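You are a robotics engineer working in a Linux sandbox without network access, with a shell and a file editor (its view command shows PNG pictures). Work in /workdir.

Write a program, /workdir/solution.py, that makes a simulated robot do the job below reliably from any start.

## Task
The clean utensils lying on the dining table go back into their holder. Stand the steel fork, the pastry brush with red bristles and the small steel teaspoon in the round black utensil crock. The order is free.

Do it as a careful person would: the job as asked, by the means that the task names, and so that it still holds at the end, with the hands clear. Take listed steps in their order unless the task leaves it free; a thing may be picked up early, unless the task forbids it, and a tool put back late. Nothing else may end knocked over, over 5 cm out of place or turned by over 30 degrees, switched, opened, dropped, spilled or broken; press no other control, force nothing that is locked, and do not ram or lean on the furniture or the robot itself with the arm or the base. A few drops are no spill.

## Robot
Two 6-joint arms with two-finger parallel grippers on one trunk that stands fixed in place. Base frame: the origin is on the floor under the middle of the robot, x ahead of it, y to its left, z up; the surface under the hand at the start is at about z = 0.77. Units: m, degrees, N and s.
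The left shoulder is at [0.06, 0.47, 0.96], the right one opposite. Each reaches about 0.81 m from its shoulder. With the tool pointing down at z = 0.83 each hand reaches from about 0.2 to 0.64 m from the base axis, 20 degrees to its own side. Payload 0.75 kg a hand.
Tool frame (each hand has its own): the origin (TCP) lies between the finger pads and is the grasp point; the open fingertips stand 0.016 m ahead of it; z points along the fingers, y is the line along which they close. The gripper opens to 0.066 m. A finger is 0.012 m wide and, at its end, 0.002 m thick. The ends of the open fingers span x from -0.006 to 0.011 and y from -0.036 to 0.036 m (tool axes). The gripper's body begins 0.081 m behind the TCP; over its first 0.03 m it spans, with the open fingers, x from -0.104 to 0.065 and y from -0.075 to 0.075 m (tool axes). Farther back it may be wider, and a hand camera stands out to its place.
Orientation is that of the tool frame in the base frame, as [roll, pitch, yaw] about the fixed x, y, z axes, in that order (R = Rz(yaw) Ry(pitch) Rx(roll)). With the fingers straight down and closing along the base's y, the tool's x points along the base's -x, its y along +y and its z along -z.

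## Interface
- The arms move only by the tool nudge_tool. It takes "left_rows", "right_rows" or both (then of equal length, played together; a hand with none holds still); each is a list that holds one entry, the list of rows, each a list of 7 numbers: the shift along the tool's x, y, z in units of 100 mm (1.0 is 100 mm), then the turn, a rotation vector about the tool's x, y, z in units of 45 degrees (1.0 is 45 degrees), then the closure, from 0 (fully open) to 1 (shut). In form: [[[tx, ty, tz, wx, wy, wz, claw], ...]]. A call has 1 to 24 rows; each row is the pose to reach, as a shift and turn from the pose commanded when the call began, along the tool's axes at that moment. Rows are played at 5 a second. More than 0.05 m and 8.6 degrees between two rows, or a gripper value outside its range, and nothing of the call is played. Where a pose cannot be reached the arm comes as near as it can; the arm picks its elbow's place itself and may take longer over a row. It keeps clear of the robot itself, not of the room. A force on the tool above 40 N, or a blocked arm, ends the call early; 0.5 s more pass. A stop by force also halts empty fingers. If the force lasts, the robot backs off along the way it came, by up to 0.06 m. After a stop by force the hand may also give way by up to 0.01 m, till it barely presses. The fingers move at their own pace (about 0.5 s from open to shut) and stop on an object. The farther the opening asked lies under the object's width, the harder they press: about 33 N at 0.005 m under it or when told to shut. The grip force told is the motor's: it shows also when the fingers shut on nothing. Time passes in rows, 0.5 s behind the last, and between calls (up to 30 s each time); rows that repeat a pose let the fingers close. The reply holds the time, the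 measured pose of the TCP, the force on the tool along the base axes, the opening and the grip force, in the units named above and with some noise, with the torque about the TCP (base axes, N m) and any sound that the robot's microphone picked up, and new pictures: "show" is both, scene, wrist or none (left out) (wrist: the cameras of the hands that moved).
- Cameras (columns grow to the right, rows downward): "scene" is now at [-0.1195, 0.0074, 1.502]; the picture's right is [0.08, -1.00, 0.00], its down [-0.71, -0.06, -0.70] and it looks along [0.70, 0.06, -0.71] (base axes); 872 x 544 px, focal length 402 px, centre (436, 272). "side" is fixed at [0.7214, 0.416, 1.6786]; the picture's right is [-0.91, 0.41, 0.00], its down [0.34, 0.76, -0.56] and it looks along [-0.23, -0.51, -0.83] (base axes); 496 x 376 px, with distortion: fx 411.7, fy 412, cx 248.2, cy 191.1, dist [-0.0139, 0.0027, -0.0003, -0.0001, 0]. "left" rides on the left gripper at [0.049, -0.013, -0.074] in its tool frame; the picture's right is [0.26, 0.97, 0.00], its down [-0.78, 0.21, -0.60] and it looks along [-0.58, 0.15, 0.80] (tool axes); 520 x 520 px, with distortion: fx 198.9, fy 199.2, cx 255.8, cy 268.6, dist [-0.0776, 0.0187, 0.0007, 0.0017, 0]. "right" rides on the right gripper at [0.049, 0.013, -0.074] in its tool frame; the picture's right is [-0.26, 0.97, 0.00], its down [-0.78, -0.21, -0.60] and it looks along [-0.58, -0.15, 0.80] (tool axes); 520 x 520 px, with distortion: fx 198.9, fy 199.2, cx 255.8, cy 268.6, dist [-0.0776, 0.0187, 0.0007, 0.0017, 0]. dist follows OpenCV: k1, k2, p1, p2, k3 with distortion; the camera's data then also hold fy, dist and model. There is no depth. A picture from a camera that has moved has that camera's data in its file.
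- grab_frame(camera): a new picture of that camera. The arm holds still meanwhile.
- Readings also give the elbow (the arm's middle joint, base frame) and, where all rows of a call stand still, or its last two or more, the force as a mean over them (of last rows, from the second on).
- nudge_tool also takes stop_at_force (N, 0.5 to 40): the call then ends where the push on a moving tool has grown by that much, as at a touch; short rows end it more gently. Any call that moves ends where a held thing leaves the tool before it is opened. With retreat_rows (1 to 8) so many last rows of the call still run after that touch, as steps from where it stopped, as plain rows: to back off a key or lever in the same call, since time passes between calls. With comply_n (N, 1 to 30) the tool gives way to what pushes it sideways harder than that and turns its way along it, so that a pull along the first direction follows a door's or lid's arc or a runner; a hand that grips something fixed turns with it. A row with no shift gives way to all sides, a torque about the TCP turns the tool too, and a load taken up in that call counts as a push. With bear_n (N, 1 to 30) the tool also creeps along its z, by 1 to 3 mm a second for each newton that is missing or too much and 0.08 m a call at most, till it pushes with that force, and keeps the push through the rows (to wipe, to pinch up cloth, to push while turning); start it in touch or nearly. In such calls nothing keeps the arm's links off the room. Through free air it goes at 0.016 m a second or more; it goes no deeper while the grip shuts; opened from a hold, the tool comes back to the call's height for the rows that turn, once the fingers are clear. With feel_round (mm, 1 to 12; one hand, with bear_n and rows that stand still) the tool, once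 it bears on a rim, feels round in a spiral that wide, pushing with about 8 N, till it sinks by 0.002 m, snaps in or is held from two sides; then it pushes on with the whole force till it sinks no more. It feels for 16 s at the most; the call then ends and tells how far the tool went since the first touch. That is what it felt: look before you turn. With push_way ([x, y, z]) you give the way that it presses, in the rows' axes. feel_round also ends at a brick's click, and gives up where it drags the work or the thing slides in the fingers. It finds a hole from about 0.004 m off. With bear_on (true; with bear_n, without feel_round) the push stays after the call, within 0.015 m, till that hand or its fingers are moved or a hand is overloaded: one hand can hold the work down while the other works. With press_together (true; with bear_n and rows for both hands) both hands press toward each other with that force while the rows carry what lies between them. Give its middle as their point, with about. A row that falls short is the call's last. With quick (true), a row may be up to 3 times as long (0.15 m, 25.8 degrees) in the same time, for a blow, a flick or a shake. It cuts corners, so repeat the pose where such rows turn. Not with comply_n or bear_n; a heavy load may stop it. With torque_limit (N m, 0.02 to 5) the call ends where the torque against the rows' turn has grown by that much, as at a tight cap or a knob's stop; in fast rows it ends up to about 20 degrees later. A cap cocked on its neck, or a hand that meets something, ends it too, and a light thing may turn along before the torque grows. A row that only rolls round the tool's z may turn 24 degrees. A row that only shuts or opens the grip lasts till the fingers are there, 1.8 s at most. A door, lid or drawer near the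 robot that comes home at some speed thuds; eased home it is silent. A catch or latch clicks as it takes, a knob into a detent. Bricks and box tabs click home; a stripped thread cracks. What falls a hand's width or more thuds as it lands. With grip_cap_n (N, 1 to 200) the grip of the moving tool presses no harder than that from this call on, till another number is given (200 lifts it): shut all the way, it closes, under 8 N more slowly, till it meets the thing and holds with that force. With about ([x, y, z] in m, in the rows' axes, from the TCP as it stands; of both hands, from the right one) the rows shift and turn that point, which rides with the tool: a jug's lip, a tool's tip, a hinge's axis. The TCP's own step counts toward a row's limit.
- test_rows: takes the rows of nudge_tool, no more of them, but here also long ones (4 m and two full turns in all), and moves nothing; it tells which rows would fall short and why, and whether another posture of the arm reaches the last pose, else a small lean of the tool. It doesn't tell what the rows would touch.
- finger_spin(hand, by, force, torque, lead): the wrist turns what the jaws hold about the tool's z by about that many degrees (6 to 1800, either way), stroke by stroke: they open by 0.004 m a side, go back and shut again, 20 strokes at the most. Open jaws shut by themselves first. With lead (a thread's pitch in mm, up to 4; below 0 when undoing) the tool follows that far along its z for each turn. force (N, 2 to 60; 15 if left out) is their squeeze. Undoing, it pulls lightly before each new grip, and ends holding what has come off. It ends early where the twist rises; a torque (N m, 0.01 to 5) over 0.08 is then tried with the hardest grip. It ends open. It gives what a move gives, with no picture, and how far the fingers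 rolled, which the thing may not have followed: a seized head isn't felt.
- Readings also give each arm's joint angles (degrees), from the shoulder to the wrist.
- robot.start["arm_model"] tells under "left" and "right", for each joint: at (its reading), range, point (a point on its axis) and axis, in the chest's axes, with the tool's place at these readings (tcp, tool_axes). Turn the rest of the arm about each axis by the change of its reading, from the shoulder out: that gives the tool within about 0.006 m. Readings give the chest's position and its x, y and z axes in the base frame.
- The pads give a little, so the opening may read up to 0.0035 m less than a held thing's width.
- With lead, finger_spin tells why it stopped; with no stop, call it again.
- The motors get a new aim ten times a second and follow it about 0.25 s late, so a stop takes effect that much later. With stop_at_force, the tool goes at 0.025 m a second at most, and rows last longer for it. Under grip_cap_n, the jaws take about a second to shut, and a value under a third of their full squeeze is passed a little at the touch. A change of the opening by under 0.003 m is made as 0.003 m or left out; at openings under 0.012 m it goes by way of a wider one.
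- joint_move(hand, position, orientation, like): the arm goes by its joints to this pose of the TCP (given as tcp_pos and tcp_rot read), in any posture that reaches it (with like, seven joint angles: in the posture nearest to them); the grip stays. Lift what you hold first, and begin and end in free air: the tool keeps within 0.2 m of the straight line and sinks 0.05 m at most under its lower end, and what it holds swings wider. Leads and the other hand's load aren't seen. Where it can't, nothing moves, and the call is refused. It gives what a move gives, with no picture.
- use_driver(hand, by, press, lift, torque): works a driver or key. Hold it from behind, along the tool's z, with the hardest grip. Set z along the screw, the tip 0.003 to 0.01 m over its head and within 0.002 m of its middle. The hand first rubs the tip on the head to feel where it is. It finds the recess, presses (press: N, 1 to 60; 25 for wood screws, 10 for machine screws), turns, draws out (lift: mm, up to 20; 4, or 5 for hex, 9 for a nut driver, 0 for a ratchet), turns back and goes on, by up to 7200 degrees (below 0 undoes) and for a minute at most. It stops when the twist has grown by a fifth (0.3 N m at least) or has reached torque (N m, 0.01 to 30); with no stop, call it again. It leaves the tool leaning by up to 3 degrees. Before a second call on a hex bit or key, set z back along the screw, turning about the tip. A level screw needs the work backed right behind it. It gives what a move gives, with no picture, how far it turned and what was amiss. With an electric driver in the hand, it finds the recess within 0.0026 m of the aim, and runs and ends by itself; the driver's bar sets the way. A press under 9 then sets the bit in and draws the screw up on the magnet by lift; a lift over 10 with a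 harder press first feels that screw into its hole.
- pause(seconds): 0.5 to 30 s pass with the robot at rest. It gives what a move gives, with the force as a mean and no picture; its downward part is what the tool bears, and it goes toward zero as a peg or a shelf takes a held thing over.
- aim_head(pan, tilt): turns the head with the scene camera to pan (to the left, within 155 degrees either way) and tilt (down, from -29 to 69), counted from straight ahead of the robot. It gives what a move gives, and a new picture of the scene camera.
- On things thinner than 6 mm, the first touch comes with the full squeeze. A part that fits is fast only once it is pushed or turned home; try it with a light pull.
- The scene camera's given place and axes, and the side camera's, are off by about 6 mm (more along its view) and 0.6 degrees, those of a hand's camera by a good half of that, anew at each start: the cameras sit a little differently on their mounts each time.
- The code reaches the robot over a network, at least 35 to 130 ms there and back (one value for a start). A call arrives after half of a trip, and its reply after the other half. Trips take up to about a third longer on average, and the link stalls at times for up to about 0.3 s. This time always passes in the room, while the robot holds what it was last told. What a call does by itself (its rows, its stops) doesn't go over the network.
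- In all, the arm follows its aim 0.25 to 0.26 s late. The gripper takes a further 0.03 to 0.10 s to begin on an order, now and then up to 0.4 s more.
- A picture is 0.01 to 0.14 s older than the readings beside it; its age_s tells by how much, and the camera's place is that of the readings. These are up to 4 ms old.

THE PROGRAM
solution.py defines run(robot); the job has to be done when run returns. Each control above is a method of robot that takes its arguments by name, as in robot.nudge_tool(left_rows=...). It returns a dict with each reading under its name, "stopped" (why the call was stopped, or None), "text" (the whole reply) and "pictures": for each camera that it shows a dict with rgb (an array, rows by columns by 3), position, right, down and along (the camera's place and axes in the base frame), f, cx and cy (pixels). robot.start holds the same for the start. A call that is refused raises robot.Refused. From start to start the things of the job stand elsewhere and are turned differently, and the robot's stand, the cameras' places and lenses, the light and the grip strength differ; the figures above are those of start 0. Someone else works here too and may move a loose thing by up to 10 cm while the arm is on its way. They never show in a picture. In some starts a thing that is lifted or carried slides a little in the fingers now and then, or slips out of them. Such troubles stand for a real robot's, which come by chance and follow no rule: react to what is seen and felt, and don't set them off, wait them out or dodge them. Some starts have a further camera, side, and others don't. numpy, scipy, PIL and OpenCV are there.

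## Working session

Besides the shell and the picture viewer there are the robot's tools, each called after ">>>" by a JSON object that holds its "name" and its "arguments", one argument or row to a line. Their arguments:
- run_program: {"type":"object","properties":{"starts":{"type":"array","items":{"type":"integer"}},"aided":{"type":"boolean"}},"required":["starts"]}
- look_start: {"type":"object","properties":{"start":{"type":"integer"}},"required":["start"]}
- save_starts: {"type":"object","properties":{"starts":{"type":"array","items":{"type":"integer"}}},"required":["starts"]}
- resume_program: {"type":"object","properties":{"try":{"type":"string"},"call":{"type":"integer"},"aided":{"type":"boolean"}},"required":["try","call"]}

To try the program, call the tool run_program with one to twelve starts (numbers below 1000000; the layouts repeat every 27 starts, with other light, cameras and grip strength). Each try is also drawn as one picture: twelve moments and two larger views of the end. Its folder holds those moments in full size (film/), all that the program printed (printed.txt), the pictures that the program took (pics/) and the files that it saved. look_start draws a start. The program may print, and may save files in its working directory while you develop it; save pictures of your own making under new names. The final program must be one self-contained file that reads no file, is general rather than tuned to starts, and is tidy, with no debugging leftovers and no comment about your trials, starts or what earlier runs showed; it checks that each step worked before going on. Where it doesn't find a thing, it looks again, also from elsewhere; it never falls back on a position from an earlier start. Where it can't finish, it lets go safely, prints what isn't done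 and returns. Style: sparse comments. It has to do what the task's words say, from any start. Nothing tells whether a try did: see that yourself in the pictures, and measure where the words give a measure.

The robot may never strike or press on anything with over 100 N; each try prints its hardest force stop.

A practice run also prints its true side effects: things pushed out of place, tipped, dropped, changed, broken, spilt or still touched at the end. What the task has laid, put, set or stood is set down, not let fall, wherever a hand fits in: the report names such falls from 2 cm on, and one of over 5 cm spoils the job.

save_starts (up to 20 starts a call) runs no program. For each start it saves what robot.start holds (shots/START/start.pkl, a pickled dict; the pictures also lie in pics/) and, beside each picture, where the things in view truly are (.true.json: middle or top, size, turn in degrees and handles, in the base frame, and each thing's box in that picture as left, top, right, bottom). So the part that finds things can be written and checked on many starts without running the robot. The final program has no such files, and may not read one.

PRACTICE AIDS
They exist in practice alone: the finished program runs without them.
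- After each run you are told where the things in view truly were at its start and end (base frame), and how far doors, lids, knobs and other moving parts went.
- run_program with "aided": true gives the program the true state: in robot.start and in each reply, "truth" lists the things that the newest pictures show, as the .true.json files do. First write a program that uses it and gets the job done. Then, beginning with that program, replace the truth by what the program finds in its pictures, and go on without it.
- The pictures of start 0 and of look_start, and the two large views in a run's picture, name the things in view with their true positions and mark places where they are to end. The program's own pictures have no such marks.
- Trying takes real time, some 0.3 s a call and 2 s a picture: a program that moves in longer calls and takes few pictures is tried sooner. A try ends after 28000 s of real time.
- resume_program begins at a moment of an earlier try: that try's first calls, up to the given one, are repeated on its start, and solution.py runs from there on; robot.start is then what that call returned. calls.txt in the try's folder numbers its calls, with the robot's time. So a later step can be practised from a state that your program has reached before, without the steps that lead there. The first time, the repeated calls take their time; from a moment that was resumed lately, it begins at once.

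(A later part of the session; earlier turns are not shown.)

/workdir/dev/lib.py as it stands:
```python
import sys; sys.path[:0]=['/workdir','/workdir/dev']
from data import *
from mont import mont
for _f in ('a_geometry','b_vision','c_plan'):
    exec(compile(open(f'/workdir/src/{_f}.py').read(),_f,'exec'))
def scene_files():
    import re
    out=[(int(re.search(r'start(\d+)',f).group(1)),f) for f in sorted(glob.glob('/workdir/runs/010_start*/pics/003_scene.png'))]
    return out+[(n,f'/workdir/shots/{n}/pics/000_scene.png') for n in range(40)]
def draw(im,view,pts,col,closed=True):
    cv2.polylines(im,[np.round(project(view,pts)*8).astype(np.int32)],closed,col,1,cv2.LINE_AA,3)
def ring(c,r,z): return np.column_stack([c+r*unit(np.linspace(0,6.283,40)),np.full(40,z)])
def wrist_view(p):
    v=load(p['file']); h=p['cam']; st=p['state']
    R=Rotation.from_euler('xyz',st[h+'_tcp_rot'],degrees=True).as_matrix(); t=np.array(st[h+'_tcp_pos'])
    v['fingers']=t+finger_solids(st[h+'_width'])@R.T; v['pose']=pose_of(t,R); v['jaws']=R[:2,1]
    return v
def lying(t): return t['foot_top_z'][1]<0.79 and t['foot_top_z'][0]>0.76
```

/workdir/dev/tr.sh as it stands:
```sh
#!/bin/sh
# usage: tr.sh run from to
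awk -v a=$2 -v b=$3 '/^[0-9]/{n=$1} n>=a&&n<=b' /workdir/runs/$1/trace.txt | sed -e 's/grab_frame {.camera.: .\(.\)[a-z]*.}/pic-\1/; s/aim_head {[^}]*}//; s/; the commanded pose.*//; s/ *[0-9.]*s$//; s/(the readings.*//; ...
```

>>> {"name": "run_program", "arguments": {
  "starts": [645,633,668,653],
  "aided": true
}}

```text
start 645: the program ran to its end; ended at 83 s after 36 calls; force stops 0; side effects: none; picture: runs/050_start645/film.png
truly, at the start (base frame, m): teaspoon middle [0.533, 0.252, 0.772], turned -152.0 degrees; utensil crock middle [0.712, -0.169, 0.855], turned -20.0 degrees; pastry brush middle [0.488, 0.123, 0.776], turned -4.0 degrees; fork middle [0.649, 0.084, 0.772], turned 73.0 degrees
truly, at the end (base frame, m): teaspoon middle [0.533, 0.252, 0.772], turned -152.0 degrees; utensil crock middle [0.712, -0.169, 0.855], turned -20.0 degrees; pastry brush middle [0.491, 0.121, 0.778], turned -5.0 degrees; fork middle [0.597, 0.136, 0.772], turned 12.0 degrees

start 633: the program ran to its end; ended at 83 s after 37 calls; force stops 0; side effects: none; picture: runs/050_start633/film.png
truly, at the start (base frame, m): teaspoon middle [0.686, 0.251, 0.772], turned 55.0 degrees; utensil crock middle [0.613, -0.056, 0.855], turned 168.0 degrees; pastry brush middle [0.49, 0.214, 0.776], turned -27.0 degrees; fork middle [0.41, 0.118, 0.772], turned -176.0 degrees
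truly, at the end (base frame, m): teaspoon middle [0.646, 0.349, 0.772], turned 22.0 degrees; utensil crock middle [0.613, -0.056, 0.855], turned 168.0 degrees; pastry brush middle [0.492, 0.215, 0.776], turned -24.0 degrees; fork middle [0.41, 0.118, 0.772], turned -176.0 degrees

start 668: the program ran to its end; ended at 263 s after 113 calls; force stops 0; side effects: none; picture: runs/050_start668/film.png
truly, at the start (base frame, m): teaspoon middle [0.486, 0.227, 0.772], turned 156.0 degrees; utensil crock middle [0.583, -0.156, 0.855], turned -161.0 degrees; pastry brush middle [0.6, 0.105, 0.776], turned 180.0 degrees; fork middle [0.611, 0.043, 0.772], turned -172.0 degrees
truly, at the end (base frame, m): teaspoon middle [0.486, 0.227, 0.772], turned 156.0 degrees; utensil crock middle [0.583, -0.156, 0.855], turned -161.0 degrees; pastry brush middle [0.442, 0.084, 0.776], turned 48.0 degrees; fork middle [0.609, 0.143, 0.772], turned -148.0 degrees
fork: the fingers missed it
fork: stopped in row 9 (left hand): the held thing left the tool
fork: stopped in row 8 (left hand): the held thing left the tool

start 653: the program ran to its end; ended at 123 s after 64 calls; force stops 0; side effects: none; picture: runs/050_start653/film.png
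truly, at the start (base frame, m): teaspoon middle [0.657, 0.367, 0.772], turned -102.0 degrees; utensil crock middle [0.595, -0.196, 0.855], turned 104.0 degrees; pastry brush middle [0.434, 0.228, 0.776], turned 75.0 degrees; fork middle [0.639, 0.117, 0.772], turned -152.0 degrees
truly, at the end (base frame, m): teaspoon middle [0.657, 0.367, 0.772], turned -102.0 degrees; utensil crock middle [0.595, -0.196, 0.855], turned 104.0 degrees; pastry brush middle [0.415, 0.148, 0.776], turned 72.0 degrees; fork middle [0.572, 0.156, 0.772], turned -80.0 degrees
fork: the fingers do not come down beside it
```

```bash
cd /workdir; dev/tr.sh 050_start668 0 120 | grep -E '^# (plan [0-9]|touch|closely|survey|sight)|>grip|left the tool' | cut -c1-200;  dev/tr.sh 050_start653 0 40 | grep -E '^# (plan [0-9]|touch|closely|survey|sight)|>grip|left the tool' | cut -c1-200
```

```text
# survey [ 0.5745 -0.164 ] {te(0.476 0.218 y153 s0.52) fo(0.597 0.034 y-172 s0.57) pa(0.593 0.095 y179 s0.59)} 0.7322
# plan 7.0003 l c0.7 [0.5777 0.0956 0.7747 h179 t-30] pa in121.5 b120 op45 sl12 left None
# sight (0.601 0.100 y179 s0.57)
# closely (0.627 0.091 y179 s0.28)
# closely (0.592 0.093 y179 s0.20)
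# touch -0.0026 0.0014 0.0091
14 advance>relay>pick>grip l t30 r3 [0.5871 0.0977 0.7840] h179 t-30.6 l0.5 F19 w0.0000 g26
15 clear_hands>grip l t33 r3 [0.5874 0.0976 0.7847] h179 t-30.9 l0.3 F4 w0.0300 g0
# survey [ 0.5745 -0.164 ] {te(0.476 0.218 y153 s0.52) fo(0.597 0.034 y-172 s0.58) pa(0.646 0.096 y-177 s0.61)} 0.7381
# plan 7.6221 l c1.7 [0.5986 0.0934 0.7747 h-7 t30] pa in153.0 b-120 op65 sl11 left None
# sight (0.659 0.103 y-178 s0.61)
# closely (0.661 0.105 y-178 s0.60)
# closely (0.648 0.104 y-178 s0.52)
# touch -0.0138 -0.0002 0.0032
30 advance>relay>pick>grip l t67 r3 [0.6123 0.0994 0.7780] h-8 t30.4 l-0.5 F9 w0.0355 g33
31 advance>relay>pick>move l t70 r9 [0.6136 0.1009 0.8179] h-8 t30.8 l-0.9 F5 w0.0000 g25 stopped in row 9 (left hand): the held thing left the tool
32 clear_hands>grip l t71 r3 [0.6136 0.1009 0.8178] h-8 t30.8 l-0.9 F2 w0.0300 g0
# survey [ 0.5745 -0.164 ] {te(0.476 0.218 y153 s0.53) fo(0.597 0.034 y-172 s0.57) pa(0.640 0.096 y-176 s0.61)} 0.7344
# plan 8.2933 l c2.7 [0.5570 0.0901 0.7743 h4 t25] pa in189.0 b-115 op59 sl12 left None
# sight (0.651 0.101 y-177 s0.60)
# closely (0.649 0.103 y-177 s0.57)
# closely (0.638 0.102 y-177 s0.49)
# touch -0.0089 0.0003 0.0027
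46 advance>relay>pick>grip l t101 r3 [0.5629 0.0960 0.7766] h3 t25.0 l-0.2 F7 w0.0348 g33
47 advance>relay>pick>move l t104 r8 [0.5625 0.0975 0.8084] h4 t24.5 l0.5 F8 w0.0000 g20 stopped in row 8 (left hand): the held thing left the tool
48 clear_hands>grip l t105 r3 [0.5626 0.0977 0.8083] h4 t24.6 l0.5 F7 w0.0300 g0
# survey [ 0.5745 -0.164 ] {te(0.476 0.218 y153 s0.52) fo(0.597 0.034 y-172 s0.58) pa(0.636 0.098 y-174 s0.61)} 0.7347
# plan 8.2283 l c2.4 [0.6202 0.0959 0.7747 h165 t-30] pa in121.5 b120 op58 sl12 left None
# sight (0.646 0.104 y-175 s0.59)
# closely (0.641 0.105 y-175 s0.56)
# closely (0.638 0.105 y-175 s0.55)
# touch -0.0030 0.0004 0.0004
66 advance>relay>pick>grip l t146 r3 [0.6234 0.0987 0.7750] h165 t-30.4 l0.7 F18 w0.0218 g32
77 advance>relay>lay_down>let_go>grip l t180 r3 [0.4586 0.0982 0.7764] h45 t-30.2 l-0.5 F3 w0.0477 g0
# survey [ 0.5735 -0.164 ] {te(0.476 0.218 y154 s0.51) fo(0.598 0.035 y-172 s0.57) pa(0.432 0.076 y49 s0.50)} 0.7425
# plan 2.7227 l c2.7 [0.3882 0.0258 0.7730 h49 t10] pa in35.0 b80 op41 sl12 None None
# sight (0.447 0.085 y47 s0.50)
# closely (0.441 0.080 y47 s0.44)
# closely (0.441 0.080 y47 s0.39)
# touch 0.0009 0.0009 0.0015
92 advance>_f>fetch>pick>grip l t210 r3 [0.3957 0.0321 0.7744] h47 t10.2 l0.2 F9 w0.0163 g33
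109 clear_hands>lay_down>let_go>grip l t254 r3 [0.3933 0.0308 0.7742] h47 t10.0 l-0.1 F15 w0.0414 g0
# survey [ 0.5745 -0.164 ] {te(0.475 0.218 y154 s0.52) fo(0.596 0.134 y-148 s0.56) pa(0.429 0.074 y48 s0.52)} 0.7392
# survey [ 0.6035 -0.187 ] {te(0.657 0.374 y-97 s0.47) fo(0.640 0.127 y-151 s0.56) pa(0.435 0.229 y76 s0.66)} 0.6769
# plan 0.7715 l c0.8 [0.4183 0.1654 0.7735 h76 t15] pa in35.0 b75 op41 sl12 None None
# sight (0.437 0.251 y79 s0.50)
# closely (0.432 0.232 y79 s0.42)
# closely (0.427 0.214 y79 s0.44)
# touch 0.0187 -0.0004 0.0022
# closely (0.422 0.195 y79 s0.43)
# touch 0.0197 -0.0007 0.0020
# closely (0.413 0.154 y78 s0.38)
# touch 0.0424 -0.0003 0.0021
28 clear_hands>grip l t43 r3 [0.4074 0.1306 0.7938] h76 t15.1 l-0.0 F9 w0.0422 g0
# survey [ 0.6035 -0.187 ] {te(0.657 0.374 y-97 s0.48) fo(0.641 0.127 y-151 s0.55) pa(0.414 0.152 y76 s0.64)} 0.6766
# plan 0.7951 l c0.8 [0.3976 0.0882 0.7735 h76 t15] pa in35.0 b75 op41 sl12 None None
# sight (0.415 0.172 y79 s0.51)
# closely (0.412 0.154 y79 s0.42)
```

```bash
cd /workdir; dev/tr.sh 040_start70012 0 75 | cut -c1-200 | tail -62; cat dev/land.py; cat dev/held.py
```

```text
30 advance>relay>pick>look_closely>look pic-l te [0.56, 0.195, 0.772] y2 z[0.77, 0.775]
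# closely (0.563 0.199 y3 s0.49)
# touch -0.0025 -0.0025 -0.0007
31 advance>relay>pick>grip l t55 r3 [0.5422 0.1950 0.7716] h-177 t-10.1 l-0.2 F6 w0.0108 g33
32 advance>relay>pick>move l t57 r7 [0.5393 0.1975 0.8046] h-177 t-9.5 l-0.7 F9 w0.0108 g33 miss [-2.9 2.5 -7. ] 
33 advance>relay>lay_down>travel l t61 r17 [0.4416 0.0622 0.8128] h-135 t-10.1 l-0.1 F26 w0.0108 g33 miss [ 0.6 1.2 -0.2] 
34 advance>relay>lay_down>touch_down>move l t64 r9 [0.4398 0.0618 0.7770] h-135 t-10.0 l-0.0 F7 w0.0108 g33 miss [-1.3 0.8 1. ] 
35 advance>relay>lay_down>touch_down l t65 r3 [0.4394 0.0624 0.7722] h-135 t-10.0 l-0.2 F6 w0.0108 g33
36 advance>relay>lay_down>touch_down l t66 r3 [0.4399 0.0615 0.7702] h-135 t-9.9 l0.2 F6 w0.0108 g34
37 advance>relay>lay_down>touch_down l t67 r3 [0.4403 0.0614 0.7697] h-135 t-10.0 l0.2 F24 w0.0108 g33
38 advance>relay>lay_down>touch_down l t68 r2 [0.4404 0.0613 0.7698] h-135 t-10.0 l0.2 F8 w0.0108 g33
39 advance>relay>lay_down>let_go>grip l t69 r3 [0.4407 0.0610 0.7696] h-135 t-10.1 l0.3 F5 w0.0362 g0
40 advance>relay>lay_down>move l t72 r8 [0.4395 0.0613 0.8333] h-135 t-10.1 l-0.5 F9 w0.0367 g0 miss [-1.1 0.3 -6.3] 
41 clear_hands>grip l t73 r3 [0.4397 0.0612 0.8342] h-135 t-10.0 l-0.4 F7 w0.0367 g0
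42 clear_hands>move l t74 r5 [0.4395 0.0612 0.8837] h-135 t-10.1 l-0.4 F8 w0.0367 g0 miss [-0.3 0. -0.5] 
43 clear_hands>travel l t78 r17 [0.3379 0.2597 0.9910] h-78 t-6.1 l-0.2 F13 w0.0367 g0
44 clear_hands>travel l t82 r17 [0.2695 0.4494 1.1166] h0 t-0.1 l0.1 F9 w0.0367 g0 miss [-0.5 -0.6 -3.4] 
45 clear_hands>rest_at>hop l t83 r0 [0.2689 0.4499 1.1167] h0 t-0.5 l0.2 F12 w0.0367 g0
46 survey te [0.455, 0.07, 0.772] y45 z[0.77, 0.775]
# survey [ 0.705 -0.2475] {te(0.456 0.076 y44 s0.57) fo(0.462 -0.095 y178 s0.61) pa(0.624 0.067 y-179 s0.59)} 0.6922
# plan 2.4350 r c2.4 [0.4218 0.0429 0.7739 h44 t20] te in14.0 b70 op35 sl12 None None
47 advance>stand>pick>sight>travel r t91 r22 [0.4209 0.0424 0.8616] h44 t19.5 l0.5 F29 w0.0660 g0 miss [-0.9 -0.5 -2.3] 
48 advance>stand>pick>sight>look pic-r te [0.455, 0.07, 0.772] y45 z[0.77, 0.775]
# sight (0.458 0.057 y45 s0.53)
# refit r c2.4 [0.4238 0.0232 0.7739 h45 t20] te in14.0 b70 op35 sl12
49 advance>stand>pick>close_in>move r t95 r11 [0.4246 0.0230 0.8032] h45 t19.9 l0.4 F8 w0.0350 g0 miss [ 0.8 -0.2 -0.7] 
50 advance>stand>pick>close_in>look_closely>look pic-r te [0.455, 0.07, 0.772] y45 z[0.77, 0.775]
# closely (0.458 0.059 y45 s0.45)
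# refit r c2.4 [0.4242 0.0248 0.7739 h45 t20] te in14.0 b70 op35 sl12
51 advance>stand>pick>settle>move r t96 r3 [0.4229 0.0243 0.7910] h45 t19.7 l0.3 F5 w0.0350 g0 miss [-1.3 -0.5 -0.9] 
52 advance>stand>pick>touch_down>move r t98 r4 [0.4224 0.0247 0.7768] h45 t19.6 l0.2 F5 w0.0350 g0 miss [-1.8 -0.1 -0.1] 
53 advance>stand>pick>touch_down r t99 r3 [0.4223 0.0254 0.7739] h45 t20.1 l0.1 F5 w0.0350 g0
54 advance>stand>pick>touch_down r t100 r3 [0.4224 0.0253 0.7721] h45 t20.1 l0.1 F9 w0.0350 g0
55 advance>stand>pick>touch_down r t101 r3 [0.4227 0.0258 0.7721] h45 t20.3 l0.1 F14 w0.0350 g0
56 advance>stand>pick>touch_down r t102 r2 [0.4226 0.0259 0.7721] h45 t20.1 l0.3 F23 w0.0350 g0
57 advance>stand>pick>look_closely>look pic-r te [0.455, 0.07, 0.772] y45 z[0.77, 0.775]
# closely (0.460 0.060 y45 s0.45)
# touch -0.0026 0.0019 -0.0019
58 advance>stand>pick>grip r t104 r3 [0.4268 0.0223 0.7720] h44 t20.0 l-0.1 F15 w0.0108 g33
59 advance>stand>pick>move r t106 r8 [0.4238 0.0213 0.8056] h45 t19.6 l-0.1 F10 w0.0108 g33 miss [-3. -1. -6.4] 
# release c2.2 [0.7379 -0.2553 0.9239 h174 t-57] foot[17. -2.] head[65. -7.] te in11.4 b70
60 advance>stand>travel r t110 r18 [0.5426 -0.0632 0.9192] h93 t8.9 l-31.1 F11 w0.0108 g33
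61 advance>stand>travel r t115 r18 [0.6252 -0.1899 1.0520] h155 t-40.3 l-27.0 F11 w0.0108 g33
62 advance>stand>travel r t119 r18 [0.7201 -0.2540 1.0887] h174 t-56.8 l0.2 F36 w0.0108 g33 miss [-0.8 -0.4 -1.8] 
63 advance>stand>crock_moved pic-s te [0.72, -0.25, 1.038] y144 z[0.973, 1.103]
# crock [ 0.7055 -0.2475] 0.6300
64 advance>stand>move r t122 r13 [0.7291 -0.2525 0.9892] h174 t-57.0 l-0.1 F8 w0.0108 g34 miss [-1.3 2. -1.4] 
65 advance>stand>look pic-r te [0.728, -0.247, 0.938] y137 z[0.873, 1.003]
# rim None
66 advance>stand>crock_moved pic-s te [0.728, -0.247, 0.938] y137 z[0.873, 1.003]
# crock [ 0.703 -0.247] 0.4332
67 advance>stand>move r t124 r7 [0.7372 -0.2535 0.9447] h174 t-56.8 l-0.2 F8 w0.0108 g33 miss [-0.7 1.8 -0.8] 
68 advance>stand>look pic-r te [0.735, -0.247, 0.893] y138 z[0.828, 0.958]
# rim [ 0.6969 -0.2621 0.943 ]
# release c2.2 [0.7317 -0.2602 0.9239 h174 t-57] foot[17. -2.] head[65. -7.] te in11.4 b70
69 advance>stand>settle>move r t126 r5 [0.7299 -0.2622 0.9395] h174 t-56.2 l0.2 F31 w0.0108 g32 miss [-1.8 -2. -9. ] 
70 advance>stand>settle>move r t128 r3 [0.7316 -0.2617 0.9462] h174 t-56.8 l-0.0 F8 w0.0108 g33 miss [-0. -1.6 -2.3] 
71 advance>stand>move r t131 r14 [0.7326 -0.2606 0.9315] h174 t-57.5 l-0.1 F8 w0.0108 g33 miss [ 1. -0.4 4.6] 
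72 advance>stand>debug_look>look pic-r te [0.731, -0.254, 0.879] y129 z[0.814, 0.944]
73 advance>stand>let_go>grip r t132 r3 [0.7321 -0.2608 0.9306] h174 t-57.2 l-0.1 F13 w0.0216 g0
74 advance>stand>move r t136 r14 [0.7317 -0.2595 1.0274] h174 t-57.0 l0.2 F9 w0.0216 g0 miss [-0.4 1.3 -3.2] 
75 clear_hands>travel r t141 r22 [0.4905 -0.3571 1.0687] h98 t-32.2 l-0.3 F7 w0.0216 g0
import pickle,sys,glob,numpy as np
def ends(t,c,L):
    y,ti=np.radians([t['yaw'],t['tilt']]); d=np.array([np.cos(y),np.sin(y)])*abs(np.cos(ti)); m=np.array(t['centre'][:2])-c
    return m+d*L/2,m-d*L/2,np.degrees(np.arcsin(abs(np.cos(ti))))
name=sys.argv[1]; Ln={'te':.13,'fo':.18,'pa':.206}[name]
for r in sorted(sum((glob.glob(a) for a in sys.argv[2:]),[])):
    try: L=pickle.load(open(r+'/log.pkl','rb'))
    except: continue
    seq=[];c=None;rel=None
    for e in L:
        T=e['reply'].get('truth') or []; T=T['things'] if isinstance(T,dict) else T; T={t['name'][:2]:t for t in T}
        if 'ut' in T: c=np.array(T['ut']['centre'][:2])
        if 'release' in e.get('data',{}): rel=e['data']['release']
        if name in T and c is not None: seq.append((e,T[name],c,rel))
    for i,(e,t,c,rel) in enumerate(seq[:-1]):
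        t2=seq[i+1][1]
        if np.linalg.norm(np.array(t['centre'][:2])-c)<0.07 and t['foot_top_z'][0]>0.777 and t2['foot_top_z'][0]<0.776 and t['foot_top_z'][0]<0.88:
            f,u,l=ends(t,c,Ln); w=(u-f)/np.linalg.norm(u-f); B=np.array([w,[-w[1],w[0]]])
            f2,u2,l2=ends(t2,seq[i+1][2],Ln); f3,u3,l3=ends(seq[-1][1],seq[-1][2],Ln)
            b=rel[1]['angle'] if rel and isinstance(rel[1],dict) else 0
            print(r[5:],'b%4.0f'%np.degrees(b),'fall %2.0f'%((t['foot_top_z'][0]-.774)*1e3),'lean %2.0f'%l,'foot',np.round(B@f*1e3).astype(int),'upper r%2.0f'%(np.linalg.norm(u)*1e3),'-> lean %2.0f'%l2,'dfoot',np.round(B@(f2-f)*1e3).astype(int),'upper',np.round(B@u2*1e3).astype(int),'end %2.0f'%l3,seq[i+1][0]['where'][-22:])
"""planned vs true slant / foot at release"""
import sys,pickle
exec(open('/workdir/dev/lib.py').read())
for r in sys.argv[1:]:
    L=pickle.load(open(r+'/log.pkl','rb')); rel=None; crock=None; st=None; est=None; sc=None
    for e in L:
        T=e['reply'].get('truth') or []; T=T['things'] if isinstance(T,dict) else T; T={t['name']:t for t in T}
        if 'utensil crock' in T: crock=np.array(T['utensil crock']['centre'][:2])
        d=e.get('data',{})
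        if 'survey' in d: sc=d['survey'][0]
        if 'plan' in d or 'survey' in d: est=(np.array([*sc,RIM]),0)
        if 'rim' in d and d['rim'][0] is not None: est=(d['rim'][0],est[1]+1)
        if 'release' in d: rel,hold=d['release']
        if 'right_tcp_pos' in e['reply']: st=e['reply']
        if e['where'].endswith('debug_look>look') and rel is not None and e['name']=='grab_frame':
            h=e['kw']['camera']; n=hold['name']
            if n not in T: print(r[-8:],n,'not in truth'); rel=None; continue
            t=T[n]; p=pose_of(np.array(st[h+'_tcp_pos']),Rotation.from_euler('xyz',st[h+'_tcp_rot'],degrees=True).as_matrix())
            K=KINDS[n]; a_=hold['angle']; D=tool_axes(p)@[-np.sin(a_),0,np.cos(a_)]; s=p[4]+a_
            mid=p[:2]+D[:2]*(K.length/2-hold['inset'])
            u=rel['head']-rel['foot']; u/=norm(u); v=np.array([-u[1],u[0]])
            c=est[0][:2] if est[1]>0.3 else sc
            a=mid-c; b=np.array(t['centre'][:2])-crock
            print(r[-8:],n[:2],'b%4.0f slant %4.0f true(sign by b) %4.0f'%(hold['angle']/DEG,s/DEG,np.sign(hold['angle'])*(90-t['tilt'])),'mid plan %.3f true %.3f lat err %.3f'%(a@u,b@u,(b-a)@v),'foot z plan %.3f true %.3f'%(p[2]+D[2]*(K.length-hold['inset']),t['foot_top_z'][0]),'rims %d z%.3f'%(est[1],est[0][2]),'wrist-true',np.round((est[0][:2]-crock)*1000),'scene-true',np.round((sc-crock)*1000))
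            rel=None
```

```bash
cd /workdir && ls && cp -r src old/v025_src && cat clean.sh && ./clean.sh && python3 tmp/unused.py; wc solution.py; awk 'length>120' solution.py | head; grep -n "note(\|debug_look(\|truth\|open(" solution.py
```

```text
__pycache__
build.sh
clean.sh
dev
mont.py
old
pics
runs
shots
solution.py
src
start0
summ.py
tmp
#!/bin/sh
cd /workdir
cat src/a_geometry.py src/b_vision.py src/c_plan.py src/d_arm.py src/e_job.py | grep -v '^ *note(\|^ *debug_look(' > solution.py
python3 -m py_compile solution.py && wc -l solution.py
1311 solution.py
unused def run
undefined set()
 1311  8460 65869 solution.py
```

```bash
cd /workdir && sed -n 1,480p solution.py
```

```text
"""Stand the teaspoon, the fork and the pastry brush in the utensil crock.

The head's camera finds the things and a hand's camera aims each grasp. A utensil is pinched at the end of its
handle, turned head down and lowered into the crock; one that lies badly for that is first laid or raked elsewhere,
and one that is beyond the fingers' reach is drawn near with the brush.

A pose is [x, y, z, heading, tilt, lean]: the pinch point between the fingertips, the bearing of
the plane between the jaws, the fingers' forward tilt in that plane and the plane's sideways lean.
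"""
import itertools
from collections import namedtuple
from functools import partial

import cv2
import numpy as np
from scipy import ndimage, optimize
from scipy.spatial.transform import Rotation

DEG = np.pi / 180
TABLE, FLOOR, RIM = 0.77, 0.777, 0.94
CROCK_TOP, CROCK_BASE, MOUTH = 0.075, 0.068, 0.070
BOTTLE_RADIUS, BOTTLE_TOP = 0.028, TABLE + 0.10
EDGE_FACE, FAR = 0.015, 0.92
TRUNK_FRONT, TRUNK_TOP = 0.135, 0.90

# Scores of an outline in a picture.
UNSEEN, GONE, PART_SHOWS, SHOWS, CROCK_SHOWS = 0.15, 0.21, 0.33, 0.38, 0.45

# inset and balance: from the handle's end to the grips for standing it and for a level carry.
Kind = namedtuple("Kind", "length height inset balance stations widths")
KINDS = {
    "teaspoon": Kind(0.130, 0.005, 0.014, 0.045, (0, 0.090, 0.095, 0.102, 0.110, 0.119, 0.126, 0.130),
                     (0.0134, 0.0064, 0.0156, 0.0234, 0.026, 0.0234, 0.0156, 0.001)),
    "fork": Kind(0.180, 0.005, 0.020, 0.070, (0, 0.125, 0.126, 0.180), (0.0134, 0.007, 0.022, 0.022)),
    "pastry brush": Kind(0.206, 0.012, 0.035, 0.090, (0, 0.003, 0.010, 0.060, 0.100, 0.147, 0.148, 0.206),
                         (0.002, 0.013, 0.0186, 0.0172, 0.0186, 0.026, 0.036, 0.036)),
}
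TOOL = "pastry brush"

SIDE = {"right": 1.0, "left": -1.0}
UPPER, FORE, WRIST, PINCH = np.array([0.06, 0.0, 0.30]), 0.30, 0.20, 0.014
REACH = 0.597
JOINT_LOW = np.array([-170, -100, 5, -165, 14, -168]) * DEG
JOINT_HIGH = np.array([170, 70, 170, 165, 122, 168]) * DEG
FULL_OPENING = 0.066
GRIPPER_BLOCKS = [((-0.03, -0.075, -0.111), (0.03, 0.075, -0.08)), ((0.038, -0.026, -0.09), (0.065, 0.026, -0.066)),
                  ((-0.11, -0.025, -0.137), (-0.06, 0.025, -0.088)), ((-0.04, -0.035, -0.23), (0.04, 0.035, -0.11))]
UP = np.array([0, 0, 1.0, 0, 0, 0])


class Trouble(Exception):
    """A step did not go as planned."""


def turn(axis, angle):
    i, j = (axis + 1) % 3, (axis + 2) % 3
    R = np.zeros(np.shape(angle) + (3, 3))
    R[..., axis, axis] = 1
    R[..., i, i] = R[..., j, j] = np.cos(angle)
    R[..., j, i], R[..., i, j] = np.sin(angle), -np.sin(angle)
    return R


def unit(angle):
    return np.stack([np.cos(angle), np.sin(angle)], -1)


def wrap(angle):
    return (angle + np.pi) % (2 * np.pi) - np.pi


def norm(v):
    return np.linalg.norm(v, axis=-1)


def grid(*axes):
    return [a.ravel() for a in np.meshgrid(*axes, indexing="ij")]


def poses(xy, z, heading, tilt, lean=0.0):
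    return np.stack(np.broadcast_arrays(xy[..., 0], xy[..., 1], z, heading, tilt, lean), -1)


def shoulder(hand):
    return np.array([0.06, -0.47 * SIDE[hand], 0.96])


def bearing(hand, xy):
    d = xy - shoulder(hand)[:2]
    return np.arctan2(d[..., 1], d[..., 0])


def tool_axes(pose):
    return turn(2, pose[..., 3]) @ turn(0, pose[..., 5]) @ turn(1, np.pi - pose[..., 4])


def wrist_offset(hand, pose):
    return pose[..., :3] - (WRIST + PINCH) * tool_axes(pose)[..., 2] - shoulder(hand)


def forward(hand, q):
    """The TCP, the tool's axes and the elbow at these joint angles."""
    s = SIDE[hand]
    upper = turn(2, s * q[..., 0]) @ turn(1, q[..., 1])
    fore = upper @ turn(1, q[..., 2])
    R = fore @ turn(2, s * q[..., 3]) @ turn(1, q[..., 4]) @ turn(2, s * q[..., 5])
    elbow = shoulder(hand) + upper @ UPPER
    return elbow + FORE * fore[..., 2] + WRIST * R[..., 2], R, elbow


def inverse(hand, pose):
    """Joint angles for the pose; one that lies too far out is drawn in level towards the shoulder."""
    s, w, upper = SIDE[hand], wrist_offset(hand, pose), norm(UPPER)
    out = np.minimum(norm(w[..., :2]), np.sqrt(np.maximum(REACH ** 2 - w[..., 2] ** 2, 0.01)))
    bend = np.arccos(np.clip((out ** 2 + w[..., 2] ** 2 - upper ** 2 - FORE ** 2) / (2 * upper * FORE), -1, 1))
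    waist = np.arctan2(w[..., 1], w[..., 0])
    slope = np.arctan2(out, w[..., 2]) - np.arctan2(FORE * np.sin(bend), upper + FORE * np.cos(bend))
    lift = slope - np.arctan2(UPPER[0], UPPER[2])
    M = np.swapaxes(turn(2, waist) @ turn(1, slope + bend), -1, -2) @ tool_axes(pose)
    return np.stack([s * waist, lift, slope + bend - lift, s * np.arctan2(M[..., 1, 2], M[..., 0, 2]),
                     np.arccos(np.clip(M[..., 2, 2], -1, 1)), s * np.arctan2(M[..., 2, 1], -M[..., 2, 0])], -1)


def in_range(q, margin=0.0):
    return np.all((q > JOINT_LOW + margin) & (q < JOINT_HIGH - margin), -1)


def pose_of(tcp, R):
    heading, lean = np.arctan2(-R[0, 1], R[1, 1]), np.arcsin(R[2, 1])
    fingers = (turn(2, heading) @ turn(0, lean)).T @ R[:, 2]
    return np.array([*(tcp + PINCH * R[:, 2]), heading, np.arctan2(fingers[0], -fingers[2]), lean])


def within_reach(hand, pose):
    return pose_of(*forward(hand, inverse(hand, pose))[:2])


def glide(hand, knots):
    """Joint path through the poses, turning the way that the wrist's range allows."""
    knots = np.array(knots)
    outward = bearing(hand, knots[:, :2])
    knots[:, 3] = outward + wrap(knots[:, 3] - outward)
    steps = np.abs(np.diff(knots, axis=0)) / [0.01, 0.01, 0.01, 3 * DEG, 3 * DEG, 3 * DEG]
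    legs = [np.linspace(a, b, int(n) + 3)[1:] for a, b, n in zip(knots, knots[1:], steps.max(1))]
    return inverse(hand, np.vstack([knots[:1], *legs]))


def swing(start, goal):
    """Joint path that is straight in the joints."""
    return np.linspace(start, goal, int(np.abs(goal - start).max() / (3 * DEG)) + 3)


def smooth(path):
    return in_range(path, -3 * DEG).all() and np.abs(np.diff(path, axis=0)).max() < 20 * DEG


def width_at(kind, inset):
    return np.interp(inset, kind.stations, kind.widths)


def finger_solids(opening):
    """The corners of each finger, in the tool frame."""
    z, half, thick = np.array([[0.016, -0.051, -0.07], [0.006, 0.027, 0.027], [0.002, 0.028, 0.028]])
    finger = np.vstack([np.column_stack([a * half, opening / 2 + b * thick, z]) for a in (-1, 1) for b in (0, 1)])
    return np.array([finger * [1, -1, 1], finger])


def hull_points(opening, spacing):
    """Points on the fingers and the gripper's body, in the tool frame."""
    corners = finger_solids(opening).reshape(8, 3, 3)
    parts = [np.linspace(corners[:, 0], corners[:, 1], int(0.15 / spacing)).reshape(-1, 3), corners[:, 2]]
    for low, high in GRIPPER_BLOCKS:
        ticks = [np.linspace(a, b, int((b - a) / spacing) + 2) for a, b in zip(low, high)]
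        parts.append(np.column_stack(grid(*ticks)))
    return np.vstack(parts)


# inset: from the handle's end to the pinch; angle: from the fingers' direction forward to the head.
Hold = namedtuple("Hold", "name inset angle")


def load_points(hold):
    """Points along the held utensil up to its head, in the tool frame."""
    s = np.linspace(0, KINDS[hold.name].length, 8) - hold.inset
    return [0, 0, PINCH] + s[:, None] * [-np.sin(hold.angle), 0, np.cos(hold.angle)]


def placed(hand, q, points):
    tcp, R, _ = forward(hand, q)
    return tcp[..., None, :] + points @ np.swapaxes(R, -1, -2)


def gap_to_cylinder(points, centre, radius, top):
    side, above = norm(points[..., :2] - centre) - radius, points[..., 2] - top
    return np.where((side > 0) & (above > 0), np.hypot(side, above), np.maximum(side, above))


def project(view, points):
    d = points - view["position"]
    depth = np.maximum(d @ view["along"], 1e-3)
    x, y = d @ view["right"] / depth, d @ view["down"] / depth
    k1, k2, p1, p2, k3 = view.get("dist", np.zeros(5))
    r2 = np.minimum(x * x + y * y, 5.0)
    gain = 1 + r2 * (k1 + r2 * (k2 + r2 * k3))
    x, y = x * gain + 2 * p1 * x * y + p2 * (r2 + 2 * x * x), y * gain + p1 * (r2 + 2 * y * y) + 2 * p2 * x * y
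    return np.stack([view["f"] * x + view["cx"], view.get("fy", view["f"]) * y + view["cy"]], -1)


def sample(image, pixels):
    """The image at these pixels, NaN outside it."""
    flat = pixels.reshape(-1, pixels.shape[-2], 2).astype(np.float32)
    values = cv2.remap(image.astype(np.float32), flat, None, cv2.INTER_LINEAR, borderValue=(np.nan,) * 4)
    return values.reshape(pixels.shape[:-1] + image.shape[2:])


def plane(middle, half, step, z=TABLE):
    x, y = [m + np.arange(-h, h + step / 2, step) for m, h in zip(middle, half)]
    return np.stack(np.broadcast_arrays(x[:, None], y[None], z), -1)


def redness(rgb):
    return (rgb[..., 0] - 2 * rgb[..., 1] + rgb[..., 2]) / (rgb.sum(-1) + 15)


def largest_blob(mask, radius):
    disc = cv2.getStructuringElement(cv2.MORPH_ELLIPSE, (2 * radius + 1,) * 2)
    labels, count = ndimage.label(cv2.morphologyEx(mask.astype(np.uint8), cv2.MORPH_OPEN, disc))
    return labels == 1 + np.argmax(np.bincount(labels.ravel())[1:]) if count else labels > 0


def table_outline(front, middle, half, depth):
    angle = np.linspace(90, 270, 31) * DEG
    straight = np.linspace(front + depth, 1.1, 6)[1:]
    x = np.concatenate([straight[::-1], front + depth * (1 + np.cos(angle)), straight])
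    return np.column_stack([x, middle + half * np.concatenate([np.ones(5), np.sin(angle), -np.ones(5)])])


def find_table(view):
    """Counter-clockwise outline of the red-brown table top with its rounded end."""
    red = np.clip(redness(cv2.GaussianBlur(view["rgb"].astype(np.float32), (0, 0), 2)), -0.02, 0.12)

    def contrast(shape, offsets):
        front, middle, half, depth = shape
        rings = np.array([table_outline(front - d, middle, half + d, depth + d) for d in (*-offsets, *offsets)])
        inner, outer = np.split(sample(red, project(view, np.insert(rings, 2, TABLE, -1))), 2)
        return np.nan_to_num(inner - outer).mean()

    shapes = itertools.product(np.arange(0.2, 0.42, 0.02), np.arange(-0.4, 0.41, 0.02), [0.5], [0.4])
    shape = max(shapes, key=lambda s: contrast(s, np.array([0.015, 0.04])))
    fit = optimize.minimize(lambda s: -contrast(s, np.array([0.008, 0.016, 0.03])), shape, method="Nelder-Mead",
                            options={"initial_simplex": shape + 0.02 * np.eye(5, 4), "xatol": 1e-3})
    return table_outline(*fit.x + [EDGE_FACE, 0, -0.005, -EDGE_FACE])


def find_bottle(view, room):
    """Foot of the yellow bottle that stands among the utensils."""
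    points = plane((0.7, 0), (0.45, 0.7), 0.003)
    rgb = np.nan_to_num(sample(cv2.GaussianBlur(view["rgb"].astype(np.float32), (0, 0), 1), project(view, points)))
    blob = largest_blob((redness(rgb) < -0.09) & (room.inside(points[..., :2]) > 0), 3)
    if blob.sum() < 60:
        return None
    seen = points[blob][:, :2]
    away = seen.mean(0) - view["position"][:2]
    away /= norm(away)
    return seen.mean(0) + away * (np.percentile((seen - seen.mean(0)) @ away, 1) + 0.02)


def circle(centre, radius, angle=np.linspace(2 * np.pi, 0, 48, False)):
    """Points round a level circle, clockwise from above."""
    return np.asarray(centre)[..., None, :] + radius * np.insert(unit(angle), 2, 0, -1)


def silhouette(view, solid, margin):
    hull = cv2.convexHull(np.clip(project(view, solid), -3000, 3000).astype(np.int32))
    mask = cv2.fillConvexPoly(np.zeros(view["rgb"].shape[:2], np.uint8), hull, 1)
    return (cv2.dilate if margin > 0 else cv2.erode)(mask, np.ones((2 * abs(margin) + 1,) * 2)) > 0


def shades(view):
    """Brightness, redness and their local spread in units of a faint edge; NaN behind the hand's own fingers."""
    rgb = cv2.GaussianBlur(view["rgb"].astype(np.float32), (0, 0), 0.7)
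    maps = np.dstack([np.log(rgb.mean(-1) + 8) / 0.6, redness(rgb) / 0.05])
    maps = np.dstack([maps, cv2.blur(cv2.morphologyEx(maps, cv2.MORPH_GRADIENT, np.ones((7, 7))).sum(-1), (5, 5))])
    for finger in view.get("fingers", ()):
        maps[silhouette(view, finger, 4)] = np.nan
    return maps


def across_outline(view, maps, outline, reach):
    """The maps so many pixels inside and outside closed outlines that run clockwise from above."""
    pixels = project(view, outline)
    tangent = np.roll(pixels, -1, -2) - np.roll(pixels, 1, -2)
    inward = tangent[..., ::-1] * [-1, 1] / (norm(tangent)[..., None] + 1e-9)
    return sample(maps, pixels + reach * inward), sample(maps, pixels - reach * inward)


def saturate(contrast):
    return np.nan_to_num(contrast ** 2 / (1 + contrast ** 2), nan=UNSEEN)


def climb(score, start, steps, rounds):
    """Pattern search for the parameters with the highest score."""
    moves = np.column_stack(grid(*[(0, -1, 1)] * len(start))) * steps
    best = np.array(start, float)
    for _ in range(rounds):
        for _ in range(6):
            scores = score(best + moves)
            best = best + moves[scores.argmax()]
            if scores.argmax() == 0:
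                break
        moves = moves / 2
    return best, scores.max()


def find_crock(view, middle, half):
    """The middle of the dark crock as seen from afar, and how well it shows."""
    maps = shades(view)
    pixel = norm(view["position"] - [*middle, RIM]) / view["f"]

    def darker(outline, reach):
        inside, outside = across_outline(view, maps, outline, reach)
        return saturate(1.2 * np.maximum(outside - inside, 0)[..., 0])

    def score(places, reach):
        towards = view["position"] - places
        near_half = np.arctan2(towards[:, 1:2], towards[:, :1]) + np.linspace(85, -85, 12) * DEG
        foot = circle(places - [0, 0, RIM - TABLE], CROCK_BASE, near_half)
        sides = np.linspace(circle(places, CROCK_TOP, near_half), foot, 10, axis=1)[:, :-1]
        wall = darker(np.concatenate([sides[:, :, 0], foot, sides[:, ::-1, -1]], 1), reach + 1)[:, 1:-1]
        mouth = darker(circle(places, MOUTH), reach)
        return 0.6 * mouth.mean(-1) + 0.4 * wall.mean(-1) - 500 * (places[:, 2] - RIM) ** 2

    places = plane(middle, half, 0.008, RIM).reshape(-1, 3)
    place, _ = climb(lambda p: score(p, 0.008 / pixel), places[score(places, 0.008 / pixel).argmax()], 0.003, 1)
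    place, best = climb(lambda p: score(p, max(0.0022 / pixel, 1.2)), place, 0.002, 3)
    return place[:2], best


def find_rim(view, guess):
    """The middle of the crock's rim as the hand's camera sees it from close by, or None if too little of it shows."""
    if view["position"][2] < RIM + 0.06:
        return None
    maps = shades(view)

    def edges(places, reach):
        """How the rim's outer edge shows against the room, and its inner edge against the dark inside."""
        rims = np.array([circle(places, radius, np.linspace(2 * np.pi, 0, 72, False)) for radius in (CROCK_TOP, MOUTH)])
        inside, outside = across_outline(view, maps, rims, reach)
        contrast = np.maximum(outside - inside, 0)[..., :2].sum(-1)
        contrast[0, np.sum((view["position"] - rims[0]) * (rims[0] - places[:, None]), -1) > 0] = np.nan
        return contrast ** 2 / (1 + contrast ** 2)

    def score(places, reach):
        astray = norm((places - [*guess, RIM]) * [2, 2, 8])
        return np.nan_to_num(edges(places, reach), nan=0.4).mean((0, 2)) - astray ** 2

    places = np.vstack([plane(guess, (0.036, 0.036), 0.004, RIM + dz).reshape(-1, 3) for dz in (-0.008, 0, 0.008)])
    places = places[np.argsort(-score(places, 7))[:8]]
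    fits = [climb(lambda p: score(p, 4) + score(p, 2), place, 0.002, 3) for place in places]
    place = max(fits, key=lambda fit: fit[1])[0]
    shown = edges(place[None], 3)
    return place if np.nansum(shown) > 30 and np.nanmean(shown) > 0.5 else None


def outline_of(kind):
    """Points round the utensil: along it from its middle, and across it."""
    s, half = kind.stations, np.array(kind.widths) / 2
    corners = np.column_stack([np.r_[s, s[::-1], 0] - kind.length / 2, np.r_[half, -half[::-1], half[0]]])
    way = np.append(0, np.cumsum(norm(np.diff(corners, axis=0) * [1, 2])))
    return np.column_stack([np.interp(np.linspace(0, way[-1], 100, False), way, c) for c in corners.T])


def edge_contrast(step, red=False):
    """How much a step from the wood to a utensil shows: steel and the brush's handle are less red."""
    return np.abs(step[..., 0]) + np.where(red, 0.7 * np.abs(step[..., 1]), np.maximum(-step[..., 1], 0))


def rough_places(view, maps, room, middle, half, step=0.002):
    """For each utensil, places (x, y, yaw) where both of its long edges show, best first."""
    points = plane(middle, (half + 0.11,) * 2, step, TABLE + 0.004)
    flat = sample(maps[..., :2], project(view, points))
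    size, border = len(flat), round(0.11 / step)
    centre, inner = np.full(2, (size - 1) / 2), size - 2 * border
    if half > 0.1:
        from_edge = room.inside(points[::4, ::4, :2]).repeat(4, 0).repeat(4, 1)[:size, :size]
        flat[(from_edge < 0.005) | (points[..., 0] > FAR)] = np.nan

    def shifted(image, rows, columns):
        return image[border - 2 + rows:, border + columns:][:inner, :inner]

    found = {name: [] for name in KINDS}
    for yaw in np.arange(0, 180, 4) * DEG:
        spin = turn(2, yaw)[:2, :2]
        turned = cv2.warpAffine(flat, np.column_stack([spin[::-1], centre - spin[::-1] @ centre]), (size, size),
                                flags=cv2.WARP_INVERSE_MAP | cv2.INTER_LINEAR, borderValue=(np.nan,) * 4)
        steps = turned[:-3] - turned[3:]
        left, right = saturate(edge_contrast(steps)), saturate(edge_contrast(-steps))
        for (name, kind), way in itertools.product(KINDS.items(), (1, -1)):
            s = np.linspace(0.006, min(kind.length - 0.008, 0.165), 16)
            offsets = np.column_stack([way * (s - kind.length / 2), width_at(kind, s) / 2])
            score = sum(np.minimum(shifted(left, r, c), shifted(right, -r, c))
                        for c, r in np.round(offsets / step).astype(int))
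            for _ in range(3):
                r, c = np.unravel_index(score.argmax(), score.shape)
                xy = middle + step * spin @ ([c + border, r + border - 0.5] - centre)
                found[name].append((-score[r, c], *xy, yaw + np.pi * (way < 0)))
                score[max(r - 8, 0):r + 9, max(c - 15, 0):c + 16] = 0
    for name, places in found.items():
        found[name] = []
        for _, *place in sorted(places)[:150]:
            if all(norm(np.subtract(place, p)[:2]) > 0.018 or abs(wrap(place[2] - p[2])) > 0.3 for p in found[name]):
                found[name].append(place)
    return found


Lying = namedtuple("Lying", "middle yaw score")


def fit_utensil(view, maps, name, guess, table=TABLE, part=np.inf):
    """Fit the place, turn and apparent size of the utensil's outline, or of this much of its handle, to the edges."""
    local, brush = outline_of(KINDS[name]), name == "pastry brush"
    weights = local[:, 0] + KINDS[name].length / 2 < part
    ferrule = np.column_stack(grid((0.038, 0.050), (-0.006, 0, 0.006)))

    def score(fits):
        def lay(points):
            flat = fits[:, None, :2] + fits[:, 3, None, None] * points @ turn(2, -fits[:, 2])[:, :2, :2]
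            return np.insert(flat, 2, table + KINDS[name].height / 2 + 0.0008, -1)

        inside, outside = across_outline(view, maps, lay(local), 1.5)
        share = edge_contrast(inside - outside, brush & (local[:, 0] > 0.044)) / (1 + (inside + outside)[..., 2] / 2)
        total = np.average(np.nan_to_num(share, nan=UNSEEN), -1, weights * np.where(np.isnan(share), 0.4, 1))
        total -= 2 * (fits[:, 3] - 1) ** 2
        if brush and weights.all():
            handle, head = np.split(sample(maps[..., 1], project(view, lay(ferrule))), 2, -1)
            total += 0.2 * np.tanh(np.nan_to_num(head - handle, nan=2).mean(-1) / 4) - 0.07
        return total

    (x, y, yaw, scale), best = climb(score, [*guess, 1], [0.004, 0.004, 2 * DEG, 0.03], 4)
    # Lying across the view, its apparent size tells its range; lying along it, the handle's end is what counts.
    across = abs(unit(yaw) @ view.get("jaws", np.zeros(2)))
    shift = across * ([x, y] - view["position"][:2]) / scale + (1 - across) * KINDS[name].length / 2 * unit(yaw)
    return Lying([x, y] + (1 - scale) * shift, yaw, best)


def refine(view, name, known, table, by_end):
    """Fit a utensil anew in a close view; by_end places it lengthwise by the end of its handle alone."""
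    maps, half = shades(view), KINDS[name].length / 2

    def best(thing, shifts, part):
        guesses = thing.middle + np.array(shifts) @ turn(2, -thing.yaw)[:2, :2]
        fits = [fit_utensil(view, maps, name, [*xy, thing.yaw], table, part) for xy in guesses]
        return max(fits, key=lambda fit: fit.score)

    whole = best(known, [(0, 0), (0, 0.005), (0, -0.005), (0.012, 0), (-0.012, 0)], np.inf)
    if not by_end:
        return whole
    end = best(whole, [(s, 0) for s in np.arange(-0.025, 0.011, 0.005)], 0.04)
    middle = end.middle + half * (unit(known.yaw) - unit(end.yaw))
    # Glare may hide all but the handle's end.
    if whole.score < PART_SHOWS < end.score and norm(middle - known.middle) < 0.02:
        return Lying(middle, known.yaw, end.score)
    along = unit(whole.yaw) * (end.score > PART_SHOWS - 0.04)
    return whole._replace(middle=whole.middle + along * ((end.middle - whole.middle) @ along))


def find_utensils(view, room, middle, half, wanted):
    """The utensils that lie in a patch of the table; no two are taken for the same thing."""
    maps = shades(view)
    if view["position"][2] > RIM + 0.1:
        for centre, radius, top in ((room.crock, CROCK_TOP + 0.004, RIM), (room.bottle, 0.022, BOTTLE_TOP)):
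            if centre is not None:
                maps[silhouette(view, np.vstack([circle([*centre, z], radius) for z in (TABLE, top)]), 1)] = np.nan
    options = []
    for name, places in rough_places(view, maps, room, np.array(middle), half).items():
        options.append([(0, name, None)])
        for fit in (fit_utensil(view, maps, name, place) for place in places[:16]):
            gain = fit.score - SHOWS - 0.07 * (name not in wanted)
            gain -= 0.03 * sum(norm(fit.middle - xy) < 0.03 for xy in room.misses)
            if known := room.lying.get(name):
```

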